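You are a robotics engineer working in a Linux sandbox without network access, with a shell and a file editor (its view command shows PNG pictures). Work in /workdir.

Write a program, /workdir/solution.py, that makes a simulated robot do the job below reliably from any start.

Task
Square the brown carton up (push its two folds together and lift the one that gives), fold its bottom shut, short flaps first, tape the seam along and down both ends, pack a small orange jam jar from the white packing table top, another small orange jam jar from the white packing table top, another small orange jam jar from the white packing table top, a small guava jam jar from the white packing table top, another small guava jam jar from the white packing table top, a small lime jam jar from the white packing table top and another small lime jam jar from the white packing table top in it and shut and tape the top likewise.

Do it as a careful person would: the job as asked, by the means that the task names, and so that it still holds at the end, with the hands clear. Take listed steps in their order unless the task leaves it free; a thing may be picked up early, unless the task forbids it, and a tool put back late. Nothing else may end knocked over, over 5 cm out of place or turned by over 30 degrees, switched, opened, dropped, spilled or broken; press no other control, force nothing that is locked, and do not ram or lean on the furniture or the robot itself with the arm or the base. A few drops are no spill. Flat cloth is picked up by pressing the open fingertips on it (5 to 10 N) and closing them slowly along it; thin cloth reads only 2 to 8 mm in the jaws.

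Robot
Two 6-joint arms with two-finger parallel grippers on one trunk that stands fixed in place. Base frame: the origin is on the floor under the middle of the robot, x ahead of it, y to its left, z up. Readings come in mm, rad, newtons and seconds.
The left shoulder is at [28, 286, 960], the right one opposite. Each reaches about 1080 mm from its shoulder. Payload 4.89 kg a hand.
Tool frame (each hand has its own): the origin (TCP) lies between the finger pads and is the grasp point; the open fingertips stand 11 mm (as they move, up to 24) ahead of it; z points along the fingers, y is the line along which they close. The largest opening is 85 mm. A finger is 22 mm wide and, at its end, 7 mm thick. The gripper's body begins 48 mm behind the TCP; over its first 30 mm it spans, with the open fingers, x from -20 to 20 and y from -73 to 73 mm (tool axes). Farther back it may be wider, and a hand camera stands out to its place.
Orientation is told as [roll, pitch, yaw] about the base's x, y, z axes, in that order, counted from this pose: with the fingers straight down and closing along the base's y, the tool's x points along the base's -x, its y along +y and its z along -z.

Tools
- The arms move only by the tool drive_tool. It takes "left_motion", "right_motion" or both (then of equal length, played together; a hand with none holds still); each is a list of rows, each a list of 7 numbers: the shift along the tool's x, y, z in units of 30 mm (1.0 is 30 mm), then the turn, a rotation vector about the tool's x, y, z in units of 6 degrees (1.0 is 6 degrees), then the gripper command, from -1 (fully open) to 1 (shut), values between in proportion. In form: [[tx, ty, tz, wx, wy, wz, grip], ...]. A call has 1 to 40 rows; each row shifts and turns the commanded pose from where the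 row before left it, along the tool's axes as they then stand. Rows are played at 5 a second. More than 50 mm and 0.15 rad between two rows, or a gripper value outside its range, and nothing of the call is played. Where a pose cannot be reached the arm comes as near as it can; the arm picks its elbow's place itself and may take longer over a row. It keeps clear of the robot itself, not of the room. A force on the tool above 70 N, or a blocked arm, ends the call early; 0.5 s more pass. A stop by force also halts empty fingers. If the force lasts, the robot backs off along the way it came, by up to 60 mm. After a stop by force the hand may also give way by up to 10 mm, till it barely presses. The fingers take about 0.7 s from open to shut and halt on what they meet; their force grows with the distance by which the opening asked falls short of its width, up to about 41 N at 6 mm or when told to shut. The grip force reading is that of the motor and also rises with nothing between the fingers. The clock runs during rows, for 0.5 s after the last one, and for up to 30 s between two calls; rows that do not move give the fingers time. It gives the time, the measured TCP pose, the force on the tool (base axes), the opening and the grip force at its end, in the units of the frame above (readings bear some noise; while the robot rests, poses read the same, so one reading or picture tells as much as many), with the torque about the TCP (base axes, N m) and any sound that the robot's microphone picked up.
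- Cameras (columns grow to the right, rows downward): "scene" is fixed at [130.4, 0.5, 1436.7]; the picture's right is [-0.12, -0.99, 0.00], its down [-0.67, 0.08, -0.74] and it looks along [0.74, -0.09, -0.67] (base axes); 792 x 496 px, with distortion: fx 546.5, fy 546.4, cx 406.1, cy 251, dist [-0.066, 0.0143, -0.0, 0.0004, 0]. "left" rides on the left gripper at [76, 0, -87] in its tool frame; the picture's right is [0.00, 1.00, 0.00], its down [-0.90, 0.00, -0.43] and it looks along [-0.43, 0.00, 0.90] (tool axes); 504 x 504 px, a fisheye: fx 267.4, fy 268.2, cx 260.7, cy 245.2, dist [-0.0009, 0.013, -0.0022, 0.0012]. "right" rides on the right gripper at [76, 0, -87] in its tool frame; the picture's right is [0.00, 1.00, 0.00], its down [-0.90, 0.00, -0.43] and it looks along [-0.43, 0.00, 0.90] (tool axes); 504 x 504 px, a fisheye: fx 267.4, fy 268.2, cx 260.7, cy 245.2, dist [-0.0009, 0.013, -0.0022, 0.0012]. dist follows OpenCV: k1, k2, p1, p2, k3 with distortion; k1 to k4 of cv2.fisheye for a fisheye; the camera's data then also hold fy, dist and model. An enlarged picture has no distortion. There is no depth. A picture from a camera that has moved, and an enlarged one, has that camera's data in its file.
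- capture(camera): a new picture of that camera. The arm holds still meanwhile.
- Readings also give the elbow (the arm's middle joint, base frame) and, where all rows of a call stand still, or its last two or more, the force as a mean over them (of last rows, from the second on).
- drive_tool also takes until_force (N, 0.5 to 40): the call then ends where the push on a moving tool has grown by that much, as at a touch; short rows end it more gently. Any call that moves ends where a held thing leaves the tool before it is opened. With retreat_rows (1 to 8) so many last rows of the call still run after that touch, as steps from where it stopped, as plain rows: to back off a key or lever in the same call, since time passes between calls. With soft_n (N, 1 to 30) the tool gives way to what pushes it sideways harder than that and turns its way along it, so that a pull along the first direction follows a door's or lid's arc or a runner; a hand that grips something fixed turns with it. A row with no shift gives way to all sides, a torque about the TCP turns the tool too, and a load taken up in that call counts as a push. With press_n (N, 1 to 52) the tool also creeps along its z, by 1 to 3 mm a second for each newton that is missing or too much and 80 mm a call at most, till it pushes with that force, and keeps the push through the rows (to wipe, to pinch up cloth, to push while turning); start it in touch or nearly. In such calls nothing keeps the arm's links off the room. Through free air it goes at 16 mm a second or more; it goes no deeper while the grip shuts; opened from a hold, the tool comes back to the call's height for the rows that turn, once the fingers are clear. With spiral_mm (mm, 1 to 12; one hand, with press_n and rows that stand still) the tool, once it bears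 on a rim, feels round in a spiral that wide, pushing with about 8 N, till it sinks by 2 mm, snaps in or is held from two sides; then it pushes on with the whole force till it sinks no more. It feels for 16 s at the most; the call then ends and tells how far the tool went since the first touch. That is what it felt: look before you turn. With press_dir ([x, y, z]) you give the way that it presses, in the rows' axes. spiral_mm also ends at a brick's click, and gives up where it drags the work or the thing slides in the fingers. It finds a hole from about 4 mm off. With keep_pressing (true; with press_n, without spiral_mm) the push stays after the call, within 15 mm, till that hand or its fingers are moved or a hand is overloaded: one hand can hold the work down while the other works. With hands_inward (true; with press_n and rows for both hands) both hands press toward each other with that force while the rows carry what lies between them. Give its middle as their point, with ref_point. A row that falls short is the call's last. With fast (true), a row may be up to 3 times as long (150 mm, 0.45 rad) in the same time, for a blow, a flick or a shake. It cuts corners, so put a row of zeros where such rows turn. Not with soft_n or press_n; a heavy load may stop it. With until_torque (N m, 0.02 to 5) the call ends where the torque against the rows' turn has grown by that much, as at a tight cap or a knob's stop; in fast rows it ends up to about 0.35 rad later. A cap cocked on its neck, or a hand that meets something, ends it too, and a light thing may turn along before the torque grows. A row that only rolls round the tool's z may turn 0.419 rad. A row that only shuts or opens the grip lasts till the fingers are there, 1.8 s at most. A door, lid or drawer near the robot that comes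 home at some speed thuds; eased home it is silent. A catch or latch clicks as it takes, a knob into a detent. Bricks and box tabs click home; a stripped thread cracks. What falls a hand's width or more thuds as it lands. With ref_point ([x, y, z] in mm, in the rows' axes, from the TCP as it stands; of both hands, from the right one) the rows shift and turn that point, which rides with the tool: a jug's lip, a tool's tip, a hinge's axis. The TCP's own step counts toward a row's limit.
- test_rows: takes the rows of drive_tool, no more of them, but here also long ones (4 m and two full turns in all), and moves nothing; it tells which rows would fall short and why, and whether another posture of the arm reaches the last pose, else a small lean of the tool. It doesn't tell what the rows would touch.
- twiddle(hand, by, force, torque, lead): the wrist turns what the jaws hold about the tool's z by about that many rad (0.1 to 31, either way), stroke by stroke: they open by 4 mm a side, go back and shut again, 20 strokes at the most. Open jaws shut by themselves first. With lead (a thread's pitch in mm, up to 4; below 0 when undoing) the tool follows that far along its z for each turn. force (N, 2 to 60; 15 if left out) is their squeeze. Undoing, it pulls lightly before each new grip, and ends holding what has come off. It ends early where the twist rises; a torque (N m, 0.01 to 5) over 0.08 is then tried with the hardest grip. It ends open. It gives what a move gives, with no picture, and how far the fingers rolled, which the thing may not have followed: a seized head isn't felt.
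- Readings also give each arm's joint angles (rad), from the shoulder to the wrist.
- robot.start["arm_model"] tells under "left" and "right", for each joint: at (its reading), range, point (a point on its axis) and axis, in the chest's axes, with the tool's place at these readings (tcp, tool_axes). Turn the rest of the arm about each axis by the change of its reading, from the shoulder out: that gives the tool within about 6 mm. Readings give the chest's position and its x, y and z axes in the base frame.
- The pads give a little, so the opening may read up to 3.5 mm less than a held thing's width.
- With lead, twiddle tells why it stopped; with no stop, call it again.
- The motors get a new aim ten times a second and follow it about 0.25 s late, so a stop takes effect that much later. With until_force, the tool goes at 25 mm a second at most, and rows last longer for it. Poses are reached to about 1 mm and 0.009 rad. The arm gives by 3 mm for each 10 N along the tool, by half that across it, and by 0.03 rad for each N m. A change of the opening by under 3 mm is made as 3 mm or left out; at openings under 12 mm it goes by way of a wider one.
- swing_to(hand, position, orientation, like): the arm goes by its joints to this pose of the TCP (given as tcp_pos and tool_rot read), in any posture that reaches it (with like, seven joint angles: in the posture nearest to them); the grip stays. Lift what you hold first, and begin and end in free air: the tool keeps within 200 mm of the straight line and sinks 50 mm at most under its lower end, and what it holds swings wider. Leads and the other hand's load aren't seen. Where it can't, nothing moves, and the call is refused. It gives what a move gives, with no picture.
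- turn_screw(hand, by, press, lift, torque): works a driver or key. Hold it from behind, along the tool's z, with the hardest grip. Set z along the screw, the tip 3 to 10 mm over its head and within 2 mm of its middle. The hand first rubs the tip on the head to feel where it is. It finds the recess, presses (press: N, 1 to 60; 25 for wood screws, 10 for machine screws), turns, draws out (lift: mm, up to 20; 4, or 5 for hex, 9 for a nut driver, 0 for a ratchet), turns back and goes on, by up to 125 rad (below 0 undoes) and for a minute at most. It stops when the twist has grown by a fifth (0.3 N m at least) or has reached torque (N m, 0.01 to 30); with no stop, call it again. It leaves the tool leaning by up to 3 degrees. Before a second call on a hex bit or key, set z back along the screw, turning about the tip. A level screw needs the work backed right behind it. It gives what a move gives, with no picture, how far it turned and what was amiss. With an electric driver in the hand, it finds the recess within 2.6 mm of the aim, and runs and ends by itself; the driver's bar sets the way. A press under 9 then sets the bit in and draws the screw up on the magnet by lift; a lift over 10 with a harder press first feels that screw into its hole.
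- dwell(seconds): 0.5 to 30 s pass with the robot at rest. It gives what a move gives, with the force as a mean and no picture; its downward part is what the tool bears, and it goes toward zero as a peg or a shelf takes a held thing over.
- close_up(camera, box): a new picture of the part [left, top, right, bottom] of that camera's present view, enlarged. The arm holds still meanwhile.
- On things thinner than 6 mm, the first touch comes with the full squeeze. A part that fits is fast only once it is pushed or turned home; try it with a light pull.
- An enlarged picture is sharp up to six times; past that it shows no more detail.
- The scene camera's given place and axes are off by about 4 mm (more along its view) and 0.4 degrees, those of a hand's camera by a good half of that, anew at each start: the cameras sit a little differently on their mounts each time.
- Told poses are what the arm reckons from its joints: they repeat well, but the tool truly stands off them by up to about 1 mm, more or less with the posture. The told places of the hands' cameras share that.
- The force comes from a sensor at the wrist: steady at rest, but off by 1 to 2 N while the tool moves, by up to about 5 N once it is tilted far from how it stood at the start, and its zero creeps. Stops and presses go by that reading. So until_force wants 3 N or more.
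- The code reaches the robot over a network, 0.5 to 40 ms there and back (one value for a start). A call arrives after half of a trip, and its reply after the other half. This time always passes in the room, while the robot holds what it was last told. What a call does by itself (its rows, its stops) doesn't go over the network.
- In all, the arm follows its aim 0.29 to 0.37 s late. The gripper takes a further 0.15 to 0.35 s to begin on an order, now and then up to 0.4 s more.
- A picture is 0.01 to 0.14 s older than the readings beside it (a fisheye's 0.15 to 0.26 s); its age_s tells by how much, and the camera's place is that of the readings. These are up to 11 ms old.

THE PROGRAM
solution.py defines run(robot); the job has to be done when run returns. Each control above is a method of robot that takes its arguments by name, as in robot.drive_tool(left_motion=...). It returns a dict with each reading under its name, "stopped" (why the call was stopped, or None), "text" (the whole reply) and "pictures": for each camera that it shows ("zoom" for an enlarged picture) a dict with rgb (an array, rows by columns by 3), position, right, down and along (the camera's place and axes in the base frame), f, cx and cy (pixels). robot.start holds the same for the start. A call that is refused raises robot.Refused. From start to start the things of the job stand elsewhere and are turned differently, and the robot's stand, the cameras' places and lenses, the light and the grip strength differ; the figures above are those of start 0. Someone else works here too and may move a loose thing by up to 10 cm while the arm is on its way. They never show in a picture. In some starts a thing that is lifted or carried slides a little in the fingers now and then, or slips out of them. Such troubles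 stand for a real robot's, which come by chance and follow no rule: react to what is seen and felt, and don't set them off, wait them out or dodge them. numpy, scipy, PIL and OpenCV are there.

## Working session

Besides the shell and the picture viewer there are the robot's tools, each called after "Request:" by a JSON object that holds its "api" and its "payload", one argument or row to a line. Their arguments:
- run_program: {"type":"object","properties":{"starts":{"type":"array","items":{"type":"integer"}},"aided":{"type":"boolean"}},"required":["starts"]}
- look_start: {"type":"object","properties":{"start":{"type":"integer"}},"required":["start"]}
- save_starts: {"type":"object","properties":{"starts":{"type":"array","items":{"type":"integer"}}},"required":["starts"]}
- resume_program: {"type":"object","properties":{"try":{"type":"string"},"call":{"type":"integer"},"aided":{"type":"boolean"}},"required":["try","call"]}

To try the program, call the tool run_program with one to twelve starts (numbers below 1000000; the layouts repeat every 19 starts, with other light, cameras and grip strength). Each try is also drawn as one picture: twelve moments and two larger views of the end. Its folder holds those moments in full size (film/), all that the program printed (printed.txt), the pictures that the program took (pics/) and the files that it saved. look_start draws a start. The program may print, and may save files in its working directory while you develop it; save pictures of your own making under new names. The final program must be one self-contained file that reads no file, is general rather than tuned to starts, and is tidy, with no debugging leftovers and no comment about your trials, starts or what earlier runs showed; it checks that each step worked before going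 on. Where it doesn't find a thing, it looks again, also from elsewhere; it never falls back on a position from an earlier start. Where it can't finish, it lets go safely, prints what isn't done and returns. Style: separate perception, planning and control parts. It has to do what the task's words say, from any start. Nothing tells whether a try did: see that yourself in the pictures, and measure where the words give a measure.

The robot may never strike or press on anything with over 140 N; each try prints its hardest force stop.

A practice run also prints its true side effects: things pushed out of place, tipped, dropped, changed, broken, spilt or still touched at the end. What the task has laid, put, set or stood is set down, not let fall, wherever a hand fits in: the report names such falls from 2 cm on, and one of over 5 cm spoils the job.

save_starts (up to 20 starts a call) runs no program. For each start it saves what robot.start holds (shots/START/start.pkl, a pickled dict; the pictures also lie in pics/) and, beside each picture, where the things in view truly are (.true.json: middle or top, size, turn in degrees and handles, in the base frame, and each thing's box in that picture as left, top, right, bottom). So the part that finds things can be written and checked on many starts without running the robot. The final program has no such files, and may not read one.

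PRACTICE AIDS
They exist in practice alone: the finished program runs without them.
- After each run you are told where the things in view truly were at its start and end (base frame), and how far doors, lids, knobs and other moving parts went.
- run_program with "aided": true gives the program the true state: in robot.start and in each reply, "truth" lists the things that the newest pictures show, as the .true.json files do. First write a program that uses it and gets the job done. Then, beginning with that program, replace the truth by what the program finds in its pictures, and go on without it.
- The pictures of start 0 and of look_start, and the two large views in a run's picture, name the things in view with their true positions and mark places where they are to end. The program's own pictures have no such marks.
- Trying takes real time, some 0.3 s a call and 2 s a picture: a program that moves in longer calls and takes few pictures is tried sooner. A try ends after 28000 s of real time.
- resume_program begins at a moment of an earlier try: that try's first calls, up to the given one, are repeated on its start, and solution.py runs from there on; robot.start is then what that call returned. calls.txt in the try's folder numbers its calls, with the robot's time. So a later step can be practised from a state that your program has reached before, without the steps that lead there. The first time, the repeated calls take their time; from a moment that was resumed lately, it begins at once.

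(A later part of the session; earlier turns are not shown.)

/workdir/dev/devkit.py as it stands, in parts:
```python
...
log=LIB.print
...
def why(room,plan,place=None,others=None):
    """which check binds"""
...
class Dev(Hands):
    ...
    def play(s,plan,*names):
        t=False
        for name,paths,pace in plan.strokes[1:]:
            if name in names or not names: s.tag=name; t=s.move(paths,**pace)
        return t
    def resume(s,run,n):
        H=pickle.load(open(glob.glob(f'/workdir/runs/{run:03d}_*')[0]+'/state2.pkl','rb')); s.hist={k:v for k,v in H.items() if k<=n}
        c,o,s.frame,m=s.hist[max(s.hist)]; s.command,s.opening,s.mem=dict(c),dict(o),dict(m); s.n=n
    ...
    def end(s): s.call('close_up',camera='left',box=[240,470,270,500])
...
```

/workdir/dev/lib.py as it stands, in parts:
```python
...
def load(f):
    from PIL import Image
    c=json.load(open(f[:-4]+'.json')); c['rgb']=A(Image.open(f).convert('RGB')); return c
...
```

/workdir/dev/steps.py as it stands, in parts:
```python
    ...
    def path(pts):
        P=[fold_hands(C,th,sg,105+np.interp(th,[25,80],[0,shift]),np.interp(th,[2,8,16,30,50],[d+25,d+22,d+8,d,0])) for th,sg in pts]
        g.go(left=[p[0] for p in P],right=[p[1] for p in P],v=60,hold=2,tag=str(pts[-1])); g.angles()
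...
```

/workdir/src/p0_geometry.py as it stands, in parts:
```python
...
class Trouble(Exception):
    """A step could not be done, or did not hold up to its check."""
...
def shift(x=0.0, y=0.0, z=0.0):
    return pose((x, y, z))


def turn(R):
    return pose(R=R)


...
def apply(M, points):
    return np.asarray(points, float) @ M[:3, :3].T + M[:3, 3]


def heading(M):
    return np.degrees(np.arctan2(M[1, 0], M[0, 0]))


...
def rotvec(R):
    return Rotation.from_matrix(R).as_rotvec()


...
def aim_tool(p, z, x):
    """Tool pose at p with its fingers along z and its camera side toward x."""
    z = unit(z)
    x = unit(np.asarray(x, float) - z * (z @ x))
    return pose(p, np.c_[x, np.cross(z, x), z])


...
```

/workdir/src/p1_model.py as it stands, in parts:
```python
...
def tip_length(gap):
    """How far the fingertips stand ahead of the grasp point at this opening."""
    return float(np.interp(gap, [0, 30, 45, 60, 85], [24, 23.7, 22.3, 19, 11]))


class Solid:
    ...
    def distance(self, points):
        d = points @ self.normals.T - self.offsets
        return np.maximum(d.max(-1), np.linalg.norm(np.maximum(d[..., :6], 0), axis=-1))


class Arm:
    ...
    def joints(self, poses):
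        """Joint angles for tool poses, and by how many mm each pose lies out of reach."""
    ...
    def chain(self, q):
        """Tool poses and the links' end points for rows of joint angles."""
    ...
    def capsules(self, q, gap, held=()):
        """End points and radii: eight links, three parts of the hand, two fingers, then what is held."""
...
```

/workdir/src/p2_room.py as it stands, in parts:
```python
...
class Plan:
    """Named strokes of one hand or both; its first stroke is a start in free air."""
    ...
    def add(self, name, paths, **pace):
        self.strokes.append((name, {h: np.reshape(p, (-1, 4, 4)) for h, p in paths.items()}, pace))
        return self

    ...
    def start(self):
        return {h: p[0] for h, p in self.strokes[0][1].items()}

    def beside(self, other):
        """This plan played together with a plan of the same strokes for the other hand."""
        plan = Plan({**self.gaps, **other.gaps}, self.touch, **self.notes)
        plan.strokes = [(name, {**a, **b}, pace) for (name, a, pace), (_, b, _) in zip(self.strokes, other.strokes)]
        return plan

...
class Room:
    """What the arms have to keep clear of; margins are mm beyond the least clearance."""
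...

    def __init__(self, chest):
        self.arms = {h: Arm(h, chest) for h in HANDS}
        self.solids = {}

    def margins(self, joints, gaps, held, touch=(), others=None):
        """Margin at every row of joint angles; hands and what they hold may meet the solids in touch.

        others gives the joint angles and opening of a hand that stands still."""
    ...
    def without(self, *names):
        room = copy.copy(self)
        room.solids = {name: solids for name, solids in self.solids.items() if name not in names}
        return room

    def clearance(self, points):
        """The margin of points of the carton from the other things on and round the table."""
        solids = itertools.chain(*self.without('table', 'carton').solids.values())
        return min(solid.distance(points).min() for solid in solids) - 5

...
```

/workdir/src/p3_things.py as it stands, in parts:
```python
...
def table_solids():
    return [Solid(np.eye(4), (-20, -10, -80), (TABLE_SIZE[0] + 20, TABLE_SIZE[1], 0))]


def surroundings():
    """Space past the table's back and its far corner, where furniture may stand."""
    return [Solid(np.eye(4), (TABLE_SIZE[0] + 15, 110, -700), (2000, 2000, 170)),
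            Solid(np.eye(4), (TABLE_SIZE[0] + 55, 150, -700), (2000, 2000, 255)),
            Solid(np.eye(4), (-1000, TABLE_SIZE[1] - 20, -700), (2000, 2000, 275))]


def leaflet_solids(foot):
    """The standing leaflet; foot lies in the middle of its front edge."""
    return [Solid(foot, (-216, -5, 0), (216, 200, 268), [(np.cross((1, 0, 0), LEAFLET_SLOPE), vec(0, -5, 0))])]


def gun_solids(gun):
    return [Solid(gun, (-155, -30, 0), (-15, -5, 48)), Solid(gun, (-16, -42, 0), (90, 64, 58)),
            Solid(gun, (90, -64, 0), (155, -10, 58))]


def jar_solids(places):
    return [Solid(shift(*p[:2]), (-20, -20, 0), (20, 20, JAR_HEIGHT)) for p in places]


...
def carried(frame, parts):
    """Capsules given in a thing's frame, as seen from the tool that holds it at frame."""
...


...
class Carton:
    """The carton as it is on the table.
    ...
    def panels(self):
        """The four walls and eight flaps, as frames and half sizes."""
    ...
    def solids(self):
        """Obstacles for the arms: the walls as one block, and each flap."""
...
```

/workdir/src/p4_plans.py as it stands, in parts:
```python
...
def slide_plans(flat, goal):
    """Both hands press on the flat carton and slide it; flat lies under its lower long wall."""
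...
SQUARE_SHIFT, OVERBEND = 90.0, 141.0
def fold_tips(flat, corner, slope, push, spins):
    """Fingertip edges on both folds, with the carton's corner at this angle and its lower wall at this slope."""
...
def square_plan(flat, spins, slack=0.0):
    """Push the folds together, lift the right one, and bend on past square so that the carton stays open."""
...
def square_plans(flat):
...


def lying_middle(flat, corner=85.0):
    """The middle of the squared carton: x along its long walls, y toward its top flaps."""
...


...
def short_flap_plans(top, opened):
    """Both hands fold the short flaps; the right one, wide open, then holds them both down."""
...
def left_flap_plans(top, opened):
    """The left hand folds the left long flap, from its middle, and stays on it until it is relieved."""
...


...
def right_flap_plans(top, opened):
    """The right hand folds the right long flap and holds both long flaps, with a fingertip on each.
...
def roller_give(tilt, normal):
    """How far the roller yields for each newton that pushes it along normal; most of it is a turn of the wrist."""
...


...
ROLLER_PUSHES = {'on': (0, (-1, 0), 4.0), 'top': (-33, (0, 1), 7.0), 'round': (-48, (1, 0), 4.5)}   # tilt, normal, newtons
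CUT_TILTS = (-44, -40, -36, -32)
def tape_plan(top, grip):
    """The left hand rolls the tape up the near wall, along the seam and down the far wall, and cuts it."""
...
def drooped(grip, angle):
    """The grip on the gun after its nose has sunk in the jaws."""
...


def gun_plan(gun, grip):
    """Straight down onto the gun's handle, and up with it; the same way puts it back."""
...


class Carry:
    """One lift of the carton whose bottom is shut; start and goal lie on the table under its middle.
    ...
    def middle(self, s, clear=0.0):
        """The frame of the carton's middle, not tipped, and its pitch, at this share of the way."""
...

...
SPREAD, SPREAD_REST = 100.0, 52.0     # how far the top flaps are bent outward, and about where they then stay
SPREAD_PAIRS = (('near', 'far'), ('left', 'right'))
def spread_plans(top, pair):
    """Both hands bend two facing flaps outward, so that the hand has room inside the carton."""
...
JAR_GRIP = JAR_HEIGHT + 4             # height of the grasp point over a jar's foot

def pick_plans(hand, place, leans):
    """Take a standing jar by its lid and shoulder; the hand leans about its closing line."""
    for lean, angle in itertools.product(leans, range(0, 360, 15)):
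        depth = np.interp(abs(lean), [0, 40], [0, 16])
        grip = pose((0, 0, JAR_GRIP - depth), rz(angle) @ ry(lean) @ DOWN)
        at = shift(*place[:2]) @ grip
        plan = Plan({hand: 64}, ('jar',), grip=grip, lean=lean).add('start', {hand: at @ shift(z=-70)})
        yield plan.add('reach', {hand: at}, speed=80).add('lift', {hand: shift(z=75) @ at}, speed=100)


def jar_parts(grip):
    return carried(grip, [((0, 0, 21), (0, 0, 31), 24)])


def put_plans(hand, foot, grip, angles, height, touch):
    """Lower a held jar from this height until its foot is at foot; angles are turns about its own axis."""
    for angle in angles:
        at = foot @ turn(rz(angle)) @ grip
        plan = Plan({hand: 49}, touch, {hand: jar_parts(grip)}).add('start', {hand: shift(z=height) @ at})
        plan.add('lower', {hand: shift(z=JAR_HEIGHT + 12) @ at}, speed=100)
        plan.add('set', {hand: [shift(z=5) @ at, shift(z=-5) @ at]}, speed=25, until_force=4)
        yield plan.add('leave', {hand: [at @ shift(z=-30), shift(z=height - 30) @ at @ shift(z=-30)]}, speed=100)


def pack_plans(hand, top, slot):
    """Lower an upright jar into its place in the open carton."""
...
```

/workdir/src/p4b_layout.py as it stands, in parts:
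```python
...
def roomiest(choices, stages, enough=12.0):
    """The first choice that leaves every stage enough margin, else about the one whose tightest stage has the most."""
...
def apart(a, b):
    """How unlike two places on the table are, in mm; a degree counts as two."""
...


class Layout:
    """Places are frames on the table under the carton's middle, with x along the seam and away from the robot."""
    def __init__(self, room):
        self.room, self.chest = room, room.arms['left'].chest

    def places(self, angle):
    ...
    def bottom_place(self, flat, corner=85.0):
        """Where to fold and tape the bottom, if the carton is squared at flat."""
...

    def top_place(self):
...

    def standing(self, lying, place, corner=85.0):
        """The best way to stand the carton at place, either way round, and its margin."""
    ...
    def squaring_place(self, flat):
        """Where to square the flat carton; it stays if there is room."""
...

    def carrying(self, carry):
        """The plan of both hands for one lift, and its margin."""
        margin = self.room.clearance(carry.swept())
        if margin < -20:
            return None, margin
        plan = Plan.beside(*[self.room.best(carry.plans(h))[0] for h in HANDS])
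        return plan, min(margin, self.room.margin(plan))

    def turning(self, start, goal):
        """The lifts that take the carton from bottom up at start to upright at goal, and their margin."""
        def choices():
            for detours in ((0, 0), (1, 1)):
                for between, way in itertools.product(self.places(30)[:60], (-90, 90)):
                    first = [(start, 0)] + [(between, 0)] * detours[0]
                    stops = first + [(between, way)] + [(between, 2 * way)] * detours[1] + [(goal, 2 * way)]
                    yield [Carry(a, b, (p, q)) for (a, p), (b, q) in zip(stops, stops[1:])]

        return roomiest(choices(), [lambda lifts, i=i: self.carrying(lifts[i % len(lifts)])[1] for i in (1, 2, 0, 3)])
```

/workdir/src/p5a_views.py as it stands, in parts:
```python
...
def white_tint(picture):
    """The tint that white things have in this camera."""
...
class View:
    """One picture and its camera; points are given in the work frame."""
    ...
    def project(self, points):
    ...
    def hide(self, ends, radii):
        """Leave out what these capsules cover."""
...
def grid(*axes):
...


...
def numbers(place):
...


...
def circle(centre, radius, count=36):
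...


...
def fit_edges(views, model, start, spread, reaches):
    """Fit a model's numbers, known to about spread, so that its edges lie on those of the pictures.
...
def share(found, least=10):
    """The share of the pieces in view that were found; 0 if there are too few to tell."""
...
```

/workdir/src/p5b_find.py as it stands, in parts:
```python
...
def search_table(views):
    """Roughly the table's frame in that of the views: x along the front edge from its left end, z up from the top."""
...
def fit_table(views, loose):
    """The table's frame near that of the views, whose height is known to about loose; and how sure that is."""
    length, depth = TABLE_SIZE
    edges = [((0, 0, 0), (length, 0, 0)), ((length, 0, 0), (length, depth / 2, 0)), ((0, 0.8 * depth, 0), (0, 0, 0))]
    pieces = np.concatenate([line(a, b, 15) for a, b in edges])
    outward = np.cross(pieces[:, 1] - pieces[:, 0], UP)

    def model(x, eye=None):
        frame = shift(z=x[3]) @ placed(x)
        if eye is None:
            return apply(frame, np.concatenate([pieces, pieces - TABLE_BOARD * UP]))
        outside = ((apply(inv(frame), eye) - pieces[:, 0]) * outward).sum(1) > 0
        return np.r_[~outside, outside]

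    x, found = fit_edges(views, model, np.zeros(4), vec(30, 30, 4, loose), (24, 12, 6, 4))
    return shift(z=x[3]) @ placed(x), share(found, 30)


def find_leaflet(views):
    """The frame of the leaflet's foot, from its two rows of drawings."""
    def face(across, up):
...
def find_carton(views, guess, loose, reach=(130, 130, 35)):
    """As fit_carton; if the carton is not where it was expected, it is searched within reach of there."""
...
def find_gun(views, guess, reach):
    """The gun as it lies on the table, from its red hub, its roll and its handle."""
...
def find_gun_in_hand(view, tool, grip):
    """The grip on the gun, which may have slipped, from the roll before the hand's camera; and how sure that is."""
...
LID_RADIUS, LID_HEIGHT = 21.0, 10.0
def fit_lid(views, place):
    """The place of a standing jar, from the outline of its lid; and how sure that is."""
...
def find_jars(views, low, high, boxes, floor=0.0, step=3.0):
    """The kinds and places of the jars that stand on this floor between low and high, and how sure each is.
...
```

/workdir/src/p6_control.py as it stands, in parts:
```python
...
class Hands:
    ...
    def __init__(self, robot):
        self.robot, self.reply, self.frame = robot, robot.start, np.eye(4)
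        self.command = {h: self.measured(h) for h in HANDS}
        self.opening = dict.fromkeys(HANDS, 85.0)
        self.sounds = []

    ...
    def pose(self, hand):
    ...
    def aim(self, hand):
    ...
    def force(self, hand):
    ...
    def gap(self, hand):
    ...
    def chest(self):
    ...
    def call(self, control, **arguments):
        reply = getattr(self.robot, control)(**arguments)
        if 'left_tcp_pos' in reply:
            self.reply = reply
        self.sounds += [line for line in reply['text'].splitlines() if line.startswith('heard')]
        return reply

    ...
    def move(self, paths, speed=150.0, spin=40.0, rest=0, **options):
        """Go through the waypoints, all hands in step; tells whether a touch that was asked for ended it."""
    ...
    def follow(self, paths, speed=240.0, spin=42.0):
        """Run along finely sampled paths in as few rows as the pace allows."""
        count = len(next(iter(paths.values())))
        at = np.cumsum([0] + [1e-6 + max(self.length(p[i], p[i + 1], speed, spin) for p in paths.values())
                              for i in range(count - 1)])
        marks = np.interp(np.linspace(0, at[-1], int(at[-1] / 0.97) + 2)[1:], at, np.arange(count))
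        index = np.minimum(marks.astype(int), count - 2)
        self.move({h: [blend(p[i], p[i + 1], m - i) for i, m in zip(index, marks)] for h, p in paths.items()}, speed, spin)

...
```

```bash
cd /workdir && python3 - <<'E'
p='/workdir/src/p5b_find.py'; s=open(p).read()
s=s.replace('''    x, found = fit_edges(views, model, np.zeros(4), vec(30, 30, 4, loose), (24, 12, 6, 4))
''','''    fits = [fit_edges(views, model, vec(0, v, 0, 0), vec(30, 30, 4, loose), (24, 12, 6, 4)) for v in (0, -30, 30)]
    x, found = max(fits, key=lambda f: share(f[1]))
''')
open(p,'w').write(s)

p='/workdir/src/p2_room.py'; s=open(p).read()
s=s.replace('''    def __init__(self, chest):
        self.arms = {h: Arm(h, chest) for h in HANDS}
        self.solids = {}
''','''    def __init__(self, chest):
        self.solids = {}
        self.place_robot(chest)

    def place_robot(self, chest):
        self.chest, self.arms = chest, {h: Arm(h, chest) for h in HANDS}
''')
open(p,'w').write(s)

p='/workdir/src/p4b_layout.py'; s=open(p).read()
s=s.replace('''        self.room, self.chest = room, room.arms['left'].chest
''','''        self.room = room
''').replace("self.chest","self.room.chest")
old=s[s.index("    def carrying"):]
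new='''    def carrying(self, carry):
        """The plan of both hands for one lift, and its margin."""
        plan = Plan.beside(*[self.room.best(carry.plans(h))[0] for h in HANDS])
        return plan, min(self.room.clearance(carry.swept()), self.room.margin(plan))

    def turning(self, start, pitch, goal):
        """The next lift on the way from start, at this pitch, to upright at goal; it passes a place with room to tip."""
        def lifts(between, way):
            stops = [(start, 0), (between, 0), (between, way), (between, 2 * way), (goal, 2 * way)]
            return [Carry(a, b, (p, q)) for (a, p), (b, q) in zip(stops, stops[1:])]

        def margin(carry):
            swept = self.room.clearance(carry.swept())
            return swept if swept < -20 else self.carrying(carry)[1]

        if abs(pitch) == 180:
            return Carry(start, goal, (pitch, pitch))
        if pitch:
            near = [start] + sorted(self.places(25), key=lambda place: apart(start, place))[:40]
            choices = [Carry(start, place, (pitch, 2 * pitch)) for place in [goal] + near]
            return roomiest(choices, [margin], 6.0)[0]
        choices = (lifts(*c) for c in itertools.product([start] + self.places(25), (-90, 90)))
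        steps, least = roomiest(choices, [lambda steps, i=i: margin(steps[i]) for i in (2, 1, 0, 3)], 8.0)
        if steps is None:
            return None
        direct = Carry(start, steps[1].goal, steps[1].pitches)
        return direct if margin(direct) > min(least, 8.0) - 2 or steps[0].goal is start else steps[0]
'''
s=s.replace(old,new); open(p,'w').write(s)

p='/workdir/src/p4_plans.py'; s=open(p).read()
old=s[s.index("def pick_plans"):s.index("def jar_parts")]
new='''def pick_plan(hand, place, grip):
    at = shift(*place[:2]) @ grip
    plan = Plan({hand: 64}, ('jar',), grip=grip).add('start', {hand: at @ shift(z=-70)})
    plan.add('reach', {hand: at @ shift(z=-32)}, speed=100).add('reach', {hand: at}, speed=25, until_force=10)
    return plan.add('lift', {hand: shift(z=75) @ at}, speed=100)


def pick_plans(hand, place, leans, first=0):
    """Take a standing jar by its lid and shoulder; the hand leans about its closing line, which is turned from first."""
    for lean, angle in itertools.product(leans, sorted(range(-180, 180, 15), key=abs)):
        depth = np.interp(abs(lean), [0, 40], [0, 16])
        yield pick_plan(hand, place, pose((0, 0, JAR_GRIP - depth), rz(first + angle) @ ry(lean) @ DOWN))


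'''
s=s.replace(old,new)
s=s.replace("shift(z=JAR_HEIGHT + 12) @ at}, speed=100)","shift(z=min(height, 90)) @ at}, speed=100)")
s=s.replace("[shift(z=5) @ at, shift(z=-5) @ at]}, speed=25, until_force=4)","shift(z=-5) @ at}, speed=25, until_force=4)")
s=s.replace("    for angle in angles:\n        at = foot @ turn(rz(angle)) @ grip\n        plan = Plan({hand: 49}, touch, {hand: jar_parts(grip)})","    for angle in angles:\n        at = foot @ turn(rz(angle)) @ grip\n        plan = Plan({hand: 49}, touch, {hand: jar_parts(grip)}, at=at)")
s+='''

def look_plans(hand, target, source, now, distance=340.0):
    """Poses from which the hand's camera sees target, about from the direction of source; the nearest to now first."""
    toward = np.degrees(np.arctan2(source[1] - target[1], source[0] - target[0])) + (-15 if hand == 'left' else 15)
    found = []
    for rise, aside, roll, farther in itertools.product((60, 72, 50, 85), (0, 25, -25, 50, -50), range(0, 360, 45), (0, 70)):
        back = rz(toward + aside) @ vec(cos(rise), 0, sin(rise))
        tool = aim_tool(target + (distance + farther) * back, -back, UP) @ pose(R=rz(roll)) @ shift(*-CAMERA_AT)
        turned = np.degrees(np.linalg.norm(rotvec(now[:3, :3].T @ tool[:3, :3])))
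        found.append((abs(rise - 60) + abs(aside) / 2 + farther / 4 + turned / 5, tool))
    return [Plan({hand: 85}).add('start', {hand: tool}) for _, tool in sorted(found, key=lambda f: f[0])]


def feel_plans(hand):
    """Touch the table lightly with the fingertips, wherever it is free."""
    for v, u, spin in itertools.product((50, 120, 200, 280), range(60, 701, 40), range(0, 360, 45)):
        tip = pose((u, v, tip_length(30)), rz(spin) @ DOWN)
        plan = Plan({hand: 30}, ('table',)).add('start', {hand: shift(z=90) @ tip})
        plan.add('lower', {hand: shift(z=25) @ tip}, speed=100)
        plan.add('touch', {hand: shift(z=-25) @ tip}, speed=15, until_force=4)
        yield plan.add('leave', {hand: shift(z=90) @ tip}, speed=100)
'''
open(p,'w').write(s)

p='/workdir/src/p6_control.py'; s=open(p).read()
s=s.replace("for h, p in paths.items()}, speed, spin)","for h, p in paths.items()}, speed, spin, 2)")
s=s.replace('''        self.sounds += [line for line in reply['text'].splitlines() if line.startswith('heard')]''','''        self.heard += ' '.join(line for line in reply['text'].splitlines() if line.startswith('heard'))''').replace("self.sounds = []","self.heard = ''")
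open(p,'w').write(s)

p='/workdir/src/p7_job.py'; s=open(p).read()
s=s.replace('''        start, goal = {h: self.joints(h) for h in poses}''','''        start, goal = {h: self.joints(h) for h in poses}''')
s+='''
    def look(self, targets):
        """Bring these hands to where their cameras see these points."""
        poses, others = {}, {h: state for h, state in self.others().items() if h not in targets}
        for h, target in targets.items():
            plans = look_plans(h, target, self.room.arms[h].place, self.hands.aim(h))
            for plan in plans:
                plan.held = self.held
            plan, margin = self.room.best(plans, others=others)
            if margin > 0:
                poses[h] = plan.start[h]
                others = {**others, h: (self.joints(h, poses[h]), 85)}
        if poses:
            self.travel(poses)
'''
open('/workdir/src/p6b_mover.py','w').write(s)
E
rm src/p7_job.py
cat > src/p5c_scene.py <<'E'


# ----------------------------------------------------------------------------
# Perception: what is known of the things on the table
# ----------------------------------------------------------------------------

class Scene:
    """Takes pictures, keeps the things' places, and with them the room's obstacles."""

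    SURE = 0.5

    def __init__(self, hands, room):
        self.hands, self.room = hands, room
        self.whites = {camera: white_tint(picture) for camera, picture in hands.reply['pictures'].items()}
        self.leaflet = self.gun = self.carton = None
        self.jars = []

    def view(self, camera, picture=None):
        """A camera's picture, new unless it is given, with the arms left out."""
        picture = picture or self.hands.call('capture', camera=camera)['pictures'][camera]
        view = View(picture, self.hands.frame, self.whites[camera])
        for h, arm in self.room.arms.items():
            ends, radii = arm.capsules(arm.joints([self.hands.pose(h)])[0], self.hands.gap(h))
            parts = [8, 11, 12] if h == camera else slice(None)
            view.hide(ends[0, parts], radii[parts] + (4 if h == camera else 8))
        return view

    def reframe(self, frame, views=()):
        """Make frame, given in the present work frame, the work frame."""
        self.hands.frame = self.hands.frame @ frame
        self.room.place_robot(self.hands.chest())
        for view in views:
            view.pose = inv(frame) @ view.pose

    def update(self, **things):
        self.__dict__.update(things)
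        self.room.solids = {'table': table_solids(), 'around': surroundings(), 'leaflet': leaflet_solids(self.leaflet),
                            'carton': self.carton.solids(), 'gun': [] if self.gun is None else gun_solids(self.gun),
                            'jars': jar_solids([place for _, place in self.jars])}

    def survey(self, views, loose):
        """Find everything afresh, with the table's height known to about loose; returns what is still in doubt."""
        frame, table = fit_table(views, loose)
        self.reframe(frame, views)
        leaflet, drawn = find_leaflet(views)
        close = [view for view in views if view.fisheye]
        carton, flat = find_carton(close, Carton(pose((300, 180, 0)), None, 2), (1.5, 1, 1, 1, 1), (170, 130, 45))
        gun, red = find_gun(close, pose((150, 200, 0), rz(90)), (150, 150, 90))
        self.update(leaflet=leaflet, carton=carton, gun=gun, jars=[])
        self.see_jars(views)
        doubts = [name for name, sure in dict(table=table, leaflet=drawn, carton=flat, gun=red).items() if sure < self.SURE]
        return doubts + ['jars'] * (len(self.jars) < len(JAR_ORDER))

    def see_carton(self, views, expected, loose):
        """Find the carton, which should be about as expected; tells whether it was found."""
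        carton, sure = find_carton(views, expected, loose)
        self.update(carton=carton if sure >= self.SURE else expected)
        return sure >= self.SURE

    def see_gun(self, views):
        gun, sure = find_gun(views, self.gun, (130, 130, 60))
        if sure >= self.SURE:
            self.update(gun=gun)
        return sure >= self.SURE

    def screens(self):
        """Boxes round the things whose colours are like a lid's."""
        slope = pose(R=rx(np.degrees(np.arctan2(LEAFLET_SLOPE[2], LEAFLET_SLOPE[1]))))
        gun = [] if self.gun is None else [(self.gun @ shift(0, 0, 29), (158, 66, 30))]
        return [(self.leaflet @ slope @ shift(y=160), (205, 130, 1)), *gun,
                *[(frame, vec(*half) + 5) for frame, half in self.carton.panels()]]

    def see_jars(self, views):
        """Note the jars that show in these views, and forget those in whose place the table shows; returns the former."""
        found = find_jars(views, (200, 20), (TABLE_SIZE[0] - 15, 450), self.screens())
        close = [view for view in views if view.fisheye]
        seen = [(kind, fit_lid(close, place)[0]) for kind, place, sure in found if sure >= self.SURE]

        def stays(place):
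            lid = circle(place + JAR_HEIGHT * UP, LID_RADIUS / 2, 8)[:, 0]
            gone = any((view.kind(view.project(lid)) == WHITE).mean() > 0.6 for view in close)
            return not gone and all(np.linalg.norm(place - other) > 1.5 * LID_RADIUS for _, other in seen)

        self.update(jars=seen + [jar for jar in self.jars if stays(jar[1])])
        return seen
E
cat > src/p7_job.py <<'E'


# ----------------------------------------------------------------------------
# The job: its steps, each with its check
# ----------------------------------------------------------------------------

class Job:
    TRIES = 4
    FIRM = (1.0, 1, 1, 1, 1)          # how well the corner and the upper flaps are known, in degrees

    def __init__(self, hands):
        self.hands, self.room = hands, Room(hands.chest())
        self.scene, self.mover, self.layout = Scene(hands, self.room), Mover(hands, self.room), Layout(self.room)

    def steps(self):
        return [('find the things', self.survey),
                ('square the carton up', self.square),
                ('stand the carton bottom up', self.stand),
                ('fold the bottom shut', self.fold),
                ('tape the bottom', self.tape),
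                ('turn the carton over', self.turn_over),
                ('open the top flaps', self.spread),
                *[(f'pack jar {i + 1} ({kind})', functools.partial(self.pack, kind, slot))
                  for i, (kind, slot) in enumerate(zip(JAR_ORDER, JAR_SLOTS))],
                ('fold the top shut', self.fold),
                ('tape the top', self.tape)]

    # Looking

    def survey(self):
        scene, hands = self.scene, self.hands
        scene.reframe(shift(z=hands.chest()[2, 3] - 220))
        views = [scene.view(camera, picture) for camera, picture in hands.reply['pictures'].items()]
        scene.reframe(search_table(views), views)
        scene.survey(views, 20)
        for left, right in (((260, 180), (620, 190)), ((120, 200), (450, 150)), ((400, 300), (660, 280))):
            self.mover.look({'left': vec(*left, 0), 'right': vec(*right, 30)})
            views += [scene.view(h) for h in HANDS]
            doubts = scene.survey(views, 20)
            if not doubts:
                break
        else:
            raise Trouble(f'these are not found: {", ".join(doubts)}')
        plan = self.mover.begin(self.mover.choose(itertools.chain(*map(feel_plans, HANDS)), 'feel the table'))
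        if not hands.play(plan, 'lower', 'touch'):
            raise Trouble('the table is not felt')
        (hand,) = plan.gaps
        height = hands.pose(hand)[2, 3] - tip_length(hands.gap(hand))
        hands.play(plan, 'leave')
        scene.reframe(shift(z=height), views)
        scene.survey(views, 0.01)

    def observe(self, expected=None, loose=FIRM, free=HANDS):
        """Look at the carton with the hands that are free, from elsewhere too if it is not found."""
        expected = expected or self.scene.carton
        self.scene.update(carton=expected)
        views = []
        for off in ((0, 0, 0), (60, 60, 60), (-60, -40, 100)):
            self.mover.look(dict.fromkeys(free, expected.middle[:3, 3] + off))
            views += [self.scene.view(h) for h in free]
            if self.scene.see_carton(views, expected, loose):
                self.scene.see_jars(views)
                return views
        raise Trouble('the carton is not found as it should be')

    def approach(self, plans, what, loose=FIRM):
        """Bring the hands to the start of a step on the carton; if it has been moved meanwhile, plan anew."""
        for _ in range(self.TRIES):
            plan = self.mover.begin(self.mover.choose(plans(self.scene.carton), what))
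            if self.stayed([self.scene.view(camera) for camera in (*plan.gaps, 'scene')]):
                return plan
            self.observe(loose=loose)
        raise Trouble('the carton does not stay in its place')

    def stayed(self, views):
        return True

    # Squaring and standing the carton

    def square(self):
        for _ in range(self.TRIES):
            self.slide_clear()
            plan = self.approach(lambda carton: square_plans(carton.place), 'square the carton')
            flat, hands = self.scene.carton, self.hands
            if hands.play(plan, 'lower', 'beside', 'touch'):
                slack = (inv(flat.place) @ (fold_tips(flat.place, 2, 0, 0, (0, 0))['right'] - hands.aim('right')))[0, 3]
                hands.play(square_plan(flat.place, plan.notes['spins'], slack), 'push', 'lift', 'open', 'bend', 'back', 'leave')
                self.observe(flat.but(place=flat.place @ shift(SQUARE_SHIFT), corner=84), (8, 2, 2, 2, 2))
                if self.scene.carton.corner > 70:
                    return
            else:
                hands.move(plan.start)
                self.observe()
        raise Trouble('the carton does not stay open')

    def slide_clear(self):
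        """Slide the flat carton to where the hands have room at both its folds."""
        goal, margin = self.layout.squaring_place(self.scene.carton.place)
        if goal is None:
            raise Trouble('there is no room to square the carton')
        for _ in range(self.TRIES):
            if self.room.best(square_plans(self.scene.carton.place))[1] > margin - 4:
                return
            self.hands.play(self.approach(lambda carton: slide_plans(carton.place, goal), 'slide the carton'))
            self.observe(self.scene.carton.but(place=goal))

    def stand(self):
        hands, lying = self.hands, self.scene.carton
        place, _ = self.layout.bottom_place(lying.place, lying.corner)
        if place is None:
            raise Trouble('there is no room to fold the bottom')
        plan = self.approach(lambda c: self.layout.standing(lying_middle(c.place, c.corner), place, c.corner)[:1], 'stand the carton')
        hands.play(plan, 'reach')
        hands.grip({'left': 0}, 2)
        hands.play(plan, 'turn', 'set')
        hands.grip({'left': 40}, 2)
        hands.play(plan, 'leave')
        self.observe(Carton(place, 0, lying.corner), (5, 3, 3, 3, 3))

    # Folding and taping

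    def fold(self):
        """Fold the upper flaps, the short ones first; the right hand then stays on the long ones."""
        hands, mover, scene = self.hands, self.mover, self.scene
        opened = max(0.0, -min(scene.carton.upper)) if scene.carton.lower == SHUT else 0.0
        short = self.approach(lambda carton: short_flap_plans(carton.top, opened), 'fold the short flaps')
        hands.play(short, 'lower', 'fold', 'bridge', 'leave')
        self.observe(scene.carton.but(upper=(97, 97, *scene.carton.upper[2:])), (3, 1, 1, 4, 4), ['left'])
        left = mover.begin(mover.choose(left_flap_plans(scene.carton.top, opened), 'fold the left flap', True))
        hands.play(left, 'lower', 'fold', 'press')
        hands.play(short, 'release')
        scene.update(carton=scene.carton.but(upper=(90, 90, scene.carton.upper[2], 90)))
        self.holder = mover.begin(mover.choose(right_flap_plans(scene.carton.top, opened), 'fold the right flap', True))
        hands.play(self.holder, 'lower', 'fold', 'hold')
        hands.play(left, 'leave')
        self.observe(scene.carton.but(upper=SHUT, corner=89), (2, 1, 1, 1, 1), ['left'])

    def take_gun(self, grip):
        """Returns where the gun lay."""
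        hands, mover, scene = self.hands, self.mover, self.scene
        for _ in range(self.TRIES):
            expected = scene.gun
            mover.begin(mover.choose([gun_plan(expected, grip)], 'take the gun', True))
            if not scene.see_gun([scene.view('left')]):
                mover.look({'left': expected[:3, 3]})
                scene.see_gun([scene.view('left')])
            elif apart(scene.gun, expected) < 15:
                home, plan = scene.gun, gun_plan(scene.gun, grip)
                hands.move(plan.start)
                hands.play(plan, 'reach')
                hands.grip({'left': 0}, 2)
                if 19 < hands.gap('left') < 26:
                    hands.play(plan, 'lift')
                    scene.update(gun=None)
                    mover.held['left'] = carried(grip, GUN_PARTS)
                    return home
                hands.grip({'left': 55})
                hands.move(plan.start)
        raise Trouble('the gun is not in the hand')

    def gun_grip(self, grip):
        """How the gun sits in the hand now."""
        grip, sure = find_gun_in_hand(self.scene.view('left'), self.hands.pose('left'), grip)
        if sure < self.scene.SURE or self.hands.gap('left') < 15:
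            raise Trouble('the gun is no longer in the hand')
        self.mover.held['left'] = carried(grip, GUN_PARTS)
        return grip

    def return_gun(self, home, grip):
        hands = self.hands
        self.mover.travel({'left': shift(z=60) @ home @ grip})
        grip = self.gun_grip(grip)
        hands.move({'left': [shift(z=60) @ home @ grip, shift(z=14) @ home @ grip]}, speed=80)
        hands.move({'left': shift(z=-8) @ home @ grip}, speed=15, until_force=3)
        hands.grip({'left': 55}, 2)
        del self.mover.held['left']
        hands.move({'left': hands.aim('left') @ shift(z=-90)})
        self.scene.update(gun=home)

    def tape(self):
        hands, top = self.hands, self.scene.carton.top
        room = self.room.without('gun')
        grip = max(GUN_GRIPS, key=lambda g: min(room.best([tape_plan(top, drooped(g, a))])[1] for a in (0, 7)))
        home = self.take_gun(grip)
        grip = self.lay_tape(top, grip)
        hands.play(self.holder, 'leave')
        self.return_gun(home, grip)
        self.observe()

    def lay_tape(self, top, grip):
        """One strip from the near wall to the far one; the roller's push is set right by feel on each face."""
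        hands = self.hands
        hands.play(self.mover.begin(tape_plan(top, drooped(grip, 3))), 'near')
        grip = self.gun_grip(grip)
        hands.play(tape_plan(top, grip), 'near')
        free = hands.force('left')
        for before, stroke in (((), 'on'), (('up',), 'top'), (('join', 'aside', 'along', 'over'), 'round')):
            for name in before:
                hands.play(self.holder if name == 'aside' else tape_plan(top, grip), name)
            tilt, normal, wanted = ROLLER_PUSHES[stroke]
            outward = top[:3, :3] @ (normal[0], 0, normal[1])
            for _ in range(self.TRIES):
                hands.play(tape_plan(top, grip), stroke)
                excess = (hands.force('left') - free) @ outward - wanted
                if abs(excess) < 1.3:
                    break
                top = pose(outward * np.clip(excess * (roller_give(tilt, normal) @ normal), -4, 4)) @ top
        plan = tape_plan(top, grip)
        hands.play(plan, 'down')
        hands.heard = ''
        for tilt in CUT_TILTS:
            if 'snap' not in hands.heard:
                hands.play(plan, f'cut {tilt}')
        hands.play(plan, 'leave')
        return grip

    # Turning the carton over and opening its top

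    def turn_over(self):
        goal, _ = self.layout.top_place()
        if goal is None:
            raise Trouble('there is no room to pack the carton')
        pitch = 0
        for _ in range(2 * self.TRIES):
            carry = self.layout.turning(self.scene.carton.place, pitch, goal)
            if carry is None:
                break
            plan = self.approach(lambda c: self.layout.carrying(Carry(c.place, carry.goal, carry.pitches))[:1], 'carry the carton')
            self.hands.play(plan)
            pitch = carry.pitches[1]
            self.observe(Carton(carry.goal, lower=SHUT) if abs(pitch) == 180 else Carton(carry.goal, pitch, upper=SHUT))
            if abs(pitch) == 180 and apart(self.scene.carton.place, goal) < 15:
                return
        raise Trouble('there is no room to turn the carton over')

    def spread(self):
        for pair in SPREAD_PAIRS:
            self.hands.play(self.approach(lambda carton: spread_plans(carton.top, pair), 'open the top flaps'))
            upper = [-SPREAD_REST if flap in pair else angle for flap, angle in zip(FLAPS, self.scene.carton.upper)]
            self.observe(self.scene.carton.but(upper=tuple(upper)), (1, 8, 8, 8, 8))

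    # Packing

    def take_jar(self, kind, near=None):
        """Take a jar of this kind, the one at near if that is given; returns the grip on it."""
        hands, mover, scene = self.hands, self.mover, self.scene
        for attempt in range(2 * self.TRIES):
            places = sorted((p for k, p in scene.jars if k == kind), key=lambda p: np.linalg.norm(p - self.room.arms['right'].place))
            if near is not None:
                places = sorted(places, key=lambda p: np.linalg.norm(p - near))[:1]
            if not places:
                mover.look({'right': vec(*((620, 190), (450, 280), (680, 330))[attempt % 3], 30)})
                scene.see_jars([scene.view('right')])
                continue
            place, plan = self.easiest_pick(places)
            mover.begin(plan)
            seen = [p for k, p in scene.see_jars([scene.view('right')]) if k == kind and np.linalg.norm(p - place) < 12]
            if not seen:
                continue
            grip = plan.notes['grip']
            plan = pick_plan('right', seen[0], grip)
            hands.move(plan.start)
            if not hands.play(plan, 'reach'):
                hands.grip({'right': 0}, 2)
                if 36 < hands.gap('right') < 45:
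                    hands.play(plan, 'lift')
                    scene.update(jars=[jar for jar in scene.jars if jar[1] is not seen[0]])
                    mover.held['right'] = jar_parts(grip)
                    return grip
                hands.grip({'right': 64})
            hands.move(plan.start)
        raise Trouble(f'no {kind} jar could be taken')

    def easiest_pick(self, places):
        """Of the jars at these places, the one that the hand takes with the least lean, and its plan."""
        best, first = (None, None, -np.inf), heading(self.hands.aim('right') @ turn(DOWN))
        for lean, place in itertools.product((0, 15, 30, 45), places):
            room = self.room.without('jars')
            room.solids['jars'] = jar_solids([p for _, p in self.scene.jars if p is not place])
            plan, margin = room.best(pick_plans('right', place, {lean, -lean}, first))
            if margin > best[2] + 1:
                best = place, plan, margin
            if best[2] > 3:
                break
        if best[2] < self.mover.LEAST:
            raise Trouble('there is no room to take a jar')
        if self.room.margin(best[1], others=self.mover.others()) < self.room.margin(best[1]) - 1:
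            self.mover.make_way('left', best[1])
        return best[:2]

    def set_down(self, plan):
        """Lower the held jar and let go of it, unless it meets something on the way; tells whether it stands."""
        hands = self.hands
        hands.play(plan, 'lower', 'set')
        if hands.pose('right')[2, 3] > plan.notes['at'][2, 3] + 9:
            hands.move(plan.start)
            return False
        hands.grip({'right': 49}, 2)
        del self.mover.held['right']
        hands.play(plan, 'leave')
        return True

    def set_aside(self, kind, grip):
        """Stand the held jar on a free spot where the hand can take it from straight above; returns the spot."""
        def putting(spot):
            return put_plans('right', shift(*spot), grip, range(0, 360, 30), 75, ('table',))

        now = self.hands.aim('right')[:3, 3]
        spots = sorted(grid(range(420, 721, 30), range(50, 291, 30), 0), key=lambda p: np.linalg.norm(p - now))
        spot, _ = roomiest(spots, [lambda p: min(s.distance(p + 26 * UP) for s in self.obstacles()) - 55,
                                   lambda p: self.room.best(pick_plans('right', p, (0,)))[1],
                                   lambda p: self.room.best(putting(p))[1]])
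        if spot is None or not self.set_down(self.mover.begin(self.mover.choose(putting(spot), 'set a jar aside'))):
            raise Trouble('a jar could not be set aside')
        self.scene.update(jars=self.scene.jars + [(kind, spot)])
        return spot

    def obstacles(self):
        return itertools.chain(*self.room.without('table').solids.values())

    def pack(self, kind, slot):
        grip = self.take_jar(kind)
        if grip[2, 2] > -0.99:
            grip = self.take_jar(kind, self.set_aside(kind, grip))
        for _ in range(self.TRIES):
            self.mover.begin(self.mover.choose(pack_plans('right', self.scene.carton.top, slot), 'pack a jar'))
            self.observe(loose=(1, 4, 4, 4, 4), free=['left'])
            if self.set_down(self.mover.begin(self.mover.choose(pack_plans('right', self.scene.carton.top, slot), 'pack a jar'))):
                return
        raise Trouble('a jar does not go into its place')
E
cat >> dev/devkit.py <<'E'

# ---- full-job development: logs errors against the truth, saves views and step states
import time as _time
class DevScene(Scene):
    def view(s,camera,picture=None):
        v=Scene.view(s,camera,picture); g=s.hands
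        for t in g.truth or []: s.T[t['name'] if 'jar' not in t['name'] else (t['name'],tuple(t['centre']))]=t
        p=picture or g.last['pictures'][camera]; k=len(glob.glob('v_*.npz'))+s.first
        v.id=k; np.savez_compressed(f'v_{k:03d}.npz',meta=np.array(dict(cam=camera,call=g.n,frame=g.frame,white=s.whites[camera],p={a:b for a,b in p.items() if a!='rgb'},truth=g.truth,carton=s.carton and dataclasses.asdict(s.carton),gun=s.gun,jars=s.jars,leaflet=s.leaflet,tools={h:g.pose(h) for h in HANDS}),object),rgb=p['rgb'],hidden=v.kinds==HIDDEN)
        return v
    def see_carton(s,views,expected,loose):
        c,sure=find_carton(views,expected,loose); s.update(carton=c if sure>=s.SURE else expected)
        pickle.dump((dataclasses.asdict(expected),loose,[v.id for v in views],s.T),open(f'c_{views[-1].id:03d}.pkl','wb'))
        log(f'   carton v{views[-1].id} q{sure:.2f}',numbers(c.place),'moved',numbers(inv(expected.place)@c.place),f'c{c.corner:.1f}',vec(*c.upper),'|',carton_error(c,s.T,s.hands.frame)); s.T={}
        return sure>=s.SURE
    def survey(s,views,loose):
        d=Scene.survey(s,views,loose); I=inv(s.hands.frame)
        log('   survey',d,'frame',s.hands.frame[:3,3],f'{heading(s.hands.frame):.1f}','leaflet',numbers(s.leaflet),'flat',numbers(s.carton.place),carton_error(s.carton,s.T,s.hands.frame),'gun',s.gun_error())
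        return d
    def gun_error(s):
        t=s.T.get('red tape gun'); return t and numbers(inv(pose(t['centre'],rz(t['yaw'])))@s.hands.frame@s.gun)
    def see_gun(s,views):
        r=Scene.see_gun(s,views); log('   gun',r,numbers(s.gun),'err',s.gun_error()); return r
    def see_jars(s,views):
        n=len(s.jars); old=[p for _,p in s.jars]; seen=Scene.see_jars(s,views); J=[(t['name'].split()[1],apply(inv(s.hands.frame),t['centre'])) for t in s.hands.truth or [] if 'jar' in t['name']]+[(t['name'].split()[1],apply(inv(s.hands.frame),t['centre'])) for k,t in s.T.items() if type(k)==tuple]
        e=[min([np.linalg.norm((p-q)[:2]) for kk,q in J if kk==k],default=-1) for k,p in seen]
        if len(s.jars)!=n or max(e,default=0)>4 or len(views)==1 and s.verbose: log(f'   jars v{views[-1].id} {n}->{len(s.jars)} seen',' '.join(f'{k[0]}{x:.0f}' for (k,_),x in zip(seen,e)))
        return seen
def carton_error(c,T,frame):
    W={k:apply(inv(c.middle),apply(inv(frame),T[n]['centre'])) for k,n in dict(f='brown carton',b='brown carton back wall',l='brown carton left wall',r='brown carton right wall').items() if n in T}
    M=[apply(inv(c.middle),f[:3,3]) for f,_ in c.panels()[::3]]; E=[min((m-w for m in M),key=np.linalg.norm) for w in W.values()]
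    A=' '.join(f"{''.join(w[0] for w in n.split()[2:])}={t['now']:.0f}" for n,t in sorted((n,t) for n,t in T.items() if 'now' in t) if min(abs(t['now']),abs(t['now']-90))>1.5)
    return f'err {np.mean(E,0) if E else None} max {max(map(np.linalg.norm,E),default=0):.1f} {A}'
class DevHands(Dev):
    quiet=True
    def call(s,c,**k): s.last=Dev.call(s,c,**k); return s.last
    def say(s):
        r=s.reply; extra=[LIB.short(l) for l in r['text'].split('\n') if not l.startswith(('time','chest','left_','right_'))]
        line=f"[{s.n}] t={r['time']:.0f} {s.tag} "+' '.join(f"{h[0].upper()} p{s.pose(h)[:3,3]} f{s.force(h)} g{s.gap(h):.1f}" for h in HANDS)+' '+' '.join(extra); s.tag=''
        log(line)
class DevJob(Job):
    def __init__(s,robot,resume=None):
        Job.__init__(s,DevHands(robot)); s.done=0; s.states={}; s.holder=None
        s.scene.__class__=DevScene; s.scene.T={}; s.scene.first=0; s.scene.verbose=True
        choose=s.mover.choose
        def logged(plans,what,busy=False):
            p=choose(plans,what,busy); log('   plan',what,why(s.room,p)); return p
        s.mover.choose=logged
        if resume:
            H=pickle.load(open(glob.glob(f'/workdir/runs/{resume[0]:03d}_*')[0]+'/steps.pkl','rb')); s.states={k:v for k,v in H.items() if k<=resume[1]}; st=H[resume[1]]; g=s.hands
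            g.n=resume[1]; g.command,g.opening,g.frame=st['hands']; s.room.place_robot(g.chest()); s.scene.whites=st['whites']; s.done=st['done']; s.scene.first=st['first']
            s.scene.update(**{**st['things'],'carton':Carton(**st['things']['carton'])}); s.__dict__.update(st.get('more',{}))
            if st['holder']: s.holder=Plan({'right':50}); s.holder.strokes=st['holder']
    def save(s):
        g,c=s.hands,s.scene
        s.states[g.n]=dict(hands=(dict(g.command),dict(g.opening),g.frame),whites=c.whites,done=s.done,first=c.first+len(glob.glob('v_*.npz')),holder=s.holder and s.holder.strokes,things=dict(leaflet=c.leaflet,gun=c.gun,jars=list(c.jars),carton=dataclasses.asdict(c.carton)))
        pickle.dump(s.states,open('steps.pkl','wb'))
    def go(s,until=99):
        import traceback
        try:
            for name,step in s.steps()[s.done:until]:
                log(f'== {s.done} {name} @call {s.hands.n} t={s.hands.reply["time"]:.0f}'); step(); s.done+=1; s.save()
            log(f'== END {s.done} @call {s.hands.n}')
        except Trouble as e: log('TROUBLE',e,traceback.format_exc().split('\n')[-8:-3:2]); s.scene.view('scene')
        except Exception: log('CRASH',traceback.format_exc()[-900:])
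        s.hands.end()
def load_view(run,k,frame=None):
    Z=np.load(glob.glob(f'/workdir/runs/{run:03d}_*')[0]+f'/v_{k:03d}.npz',allow_pickle=True); m=Z['meta'].item()
    v=View({**m['p'],'rgb':Z['rgb']},m['frame'] if frame is None else frame,m['white']); v.kinds[Z['hidden']]=HIDDEN; v.meta=m; v.id=k; return v
E
python3 - <<'E'
p='/workdir/src/p5c_scene.py'; s=open(p).read()
s=s.replace("for camera, picture in hands.reply['pictures'].items()}","for camera, picture in hands.robot.start['pictures'].items()}")
open(p,'w').write(s)
E
cat > solution.py <<'E'
import sys; sys.path.insert(0,'/workdir/dev')
from final import *
def run(robot): DevJob(robot).go(3)
E
python3 -c "
import sys; sys.path.insert(0,'dev')
from final import *"
```

```text
(no output)
```

Request:
{"api": "run_program", "payload": {
  "starts": [12],
  "aided": true
}}

```text
start 12: the program ran to its end; ended at 92 s after 50 calls; force stops 0; side effects: none; picture: runs/042_start12/film.png
truly, at the start (base frame, mm): brown carton middle [582.0, 14.0, 742.0], turned -35.0 degrees; small orange jam jar middle [832.0, -280.0, 766.0], turned -36.0 degrees; brown carton inside top [560.0, -16.0, 813.0], turned -35.0 degrees; small orange jam jar middle [811.0, -145.0, 766.0], turned -53.0 degrees; small orange jam jar middle [767.0, -218.0, 766.0], turned -56.0 degrees; small guava jam jar middle [903.0, -209.0, 766.0], turned -46.0 degrees; small guava jam jar middle [848.0, -90.0, 766.0], turned -47.0 degrees; small lime jam jar middle [899.0, -42.0, 766.0], turned -34.0 degrees; small lime jam jar middle [975.0, -122.0, 766.0], turned -31.0 degrees; brown carton back bottom flap middle [650.0, -131.0, 751.0], turned to 0.0 degrees (shut 90.0, open 0.0); red tape gun middle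 [492.0, 234.0, 769.0], turned 50.0 degrees; brown carton left top flap middle [596.0, 96.0, 748.0], turned to 0.0 degrees (shut 90.0, open 0.0); brown carton front top flap middle [627.0, 78.0, 742.0], turned to 0.0 degrees (shut 90.0, open 0.0); brown carton left wall middle [553.0, 34.0, 748.0], turned to 2.0 degrees (shut 90.0, open 0.0); brown carton back wall middle [696.0, -67.0, 751.0], turned to 178.0 degrees (shut 90.0, open 0.0); brown carton front bottom flap middle [536.0, -50.0, 742.0], turned to 0.0 degrees (shut 90.0, open 0.0)
truly, at the end (base frame, mm): brown carton middle [688.0, -26.0, 854.0], turned 56.0 degrees; small orange jam jar middle [832.0, -280.0, 766.0], turned -36.0 degrees; brown carton inside top [628.0, 14.0, 891.0], turned 56.0 degrees; small orange jam jar middle [811.0, -145.0, 766.0], turned -53.0 degrees; small orange jam jar middle [767.0, -218.0, 766.0], turned -56.0 degrees; small guava jam jar middle [903.0, -209.0, 766.0], turned -46.0 degrees; small guava jam jar middle [848.0, -90.0, 766.0], turned -47.0 degrees; small lime jam jar middle [899.0, -42.0, 766.0], turned -34.0 degrees; small lime jam jar middle [975.0, -122.0, 766.0], turned -31.0 degrees; brown carton left bottom flap middle [568.0, -73.0, 929.0], turned to 0.3 degrees (shut 90.0, open 0.0); brown carton back bottom flap middle [570.0, 56.0, 933.0], turned to 0.0 degrees (shut 90.0, open 0.0); brown carton front bottom flap middle [688.0, -26.0, 933.0], turned to 0.0 degrees (shut 90.0, open 0.0); brown carton right bottom flap middle [689.0, 103.0, 929.0], turned to -0.0 degrees (shut 90.0, open 0.0); brown carton left wall middle [568.0, -73.0, 854.0], turned to 89.4 degrees (shut 90.0, open 0.0); brown carton back wall middle [570.0, 56.0, 854.0], turned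 to 90.6 degrees (shut 90.0, open 0.0); brown carton right wall middle [689.0, 103.0, 854.0], turned to 89.4 degrees (shut 90.0, open 0.0)
truly, parts that move: brown carton back bottom flap turns from 90 (shut) to 0 (open) degrees: 0 at the start, 0 to 0 on the way, 0 at the end; brown carton left top flap turns from 90 (shut) to 0 (open) degrees: 0 at the start, 0 to 0 on the way, 0 at the end; brown carton front top flap turns from 90 (shut) to 0 (open) degrees: 0 at the start, 0 to 0 on the way, 0 at the end; brown carton left wall turns from 90 (shut) to 0 (open) degrees: 2 at the start, 2 to 135 on the way, 89.4 at the end; brown carton back wall turns from 90 (shut) to 0 (open) degrees: 178 at the start, 45 to 178 on the way, 90.6 at the end; brown carton front bottom flap turns from 90 (shut) to 0 (open) degrees: 0 at the start, 0 to 0 on the way, 0 at the end; brown carton left bottom flap turns from 90 (shut) to 0 (open) degrees: 0 at the start, -0.9 to 0.6 on the way, 0.3 at the end; brown carton back top flap turns from 90 (shut) to 0 (open) degrees: 0 at the start, 0 to 0 on the way, 0 at the end
```

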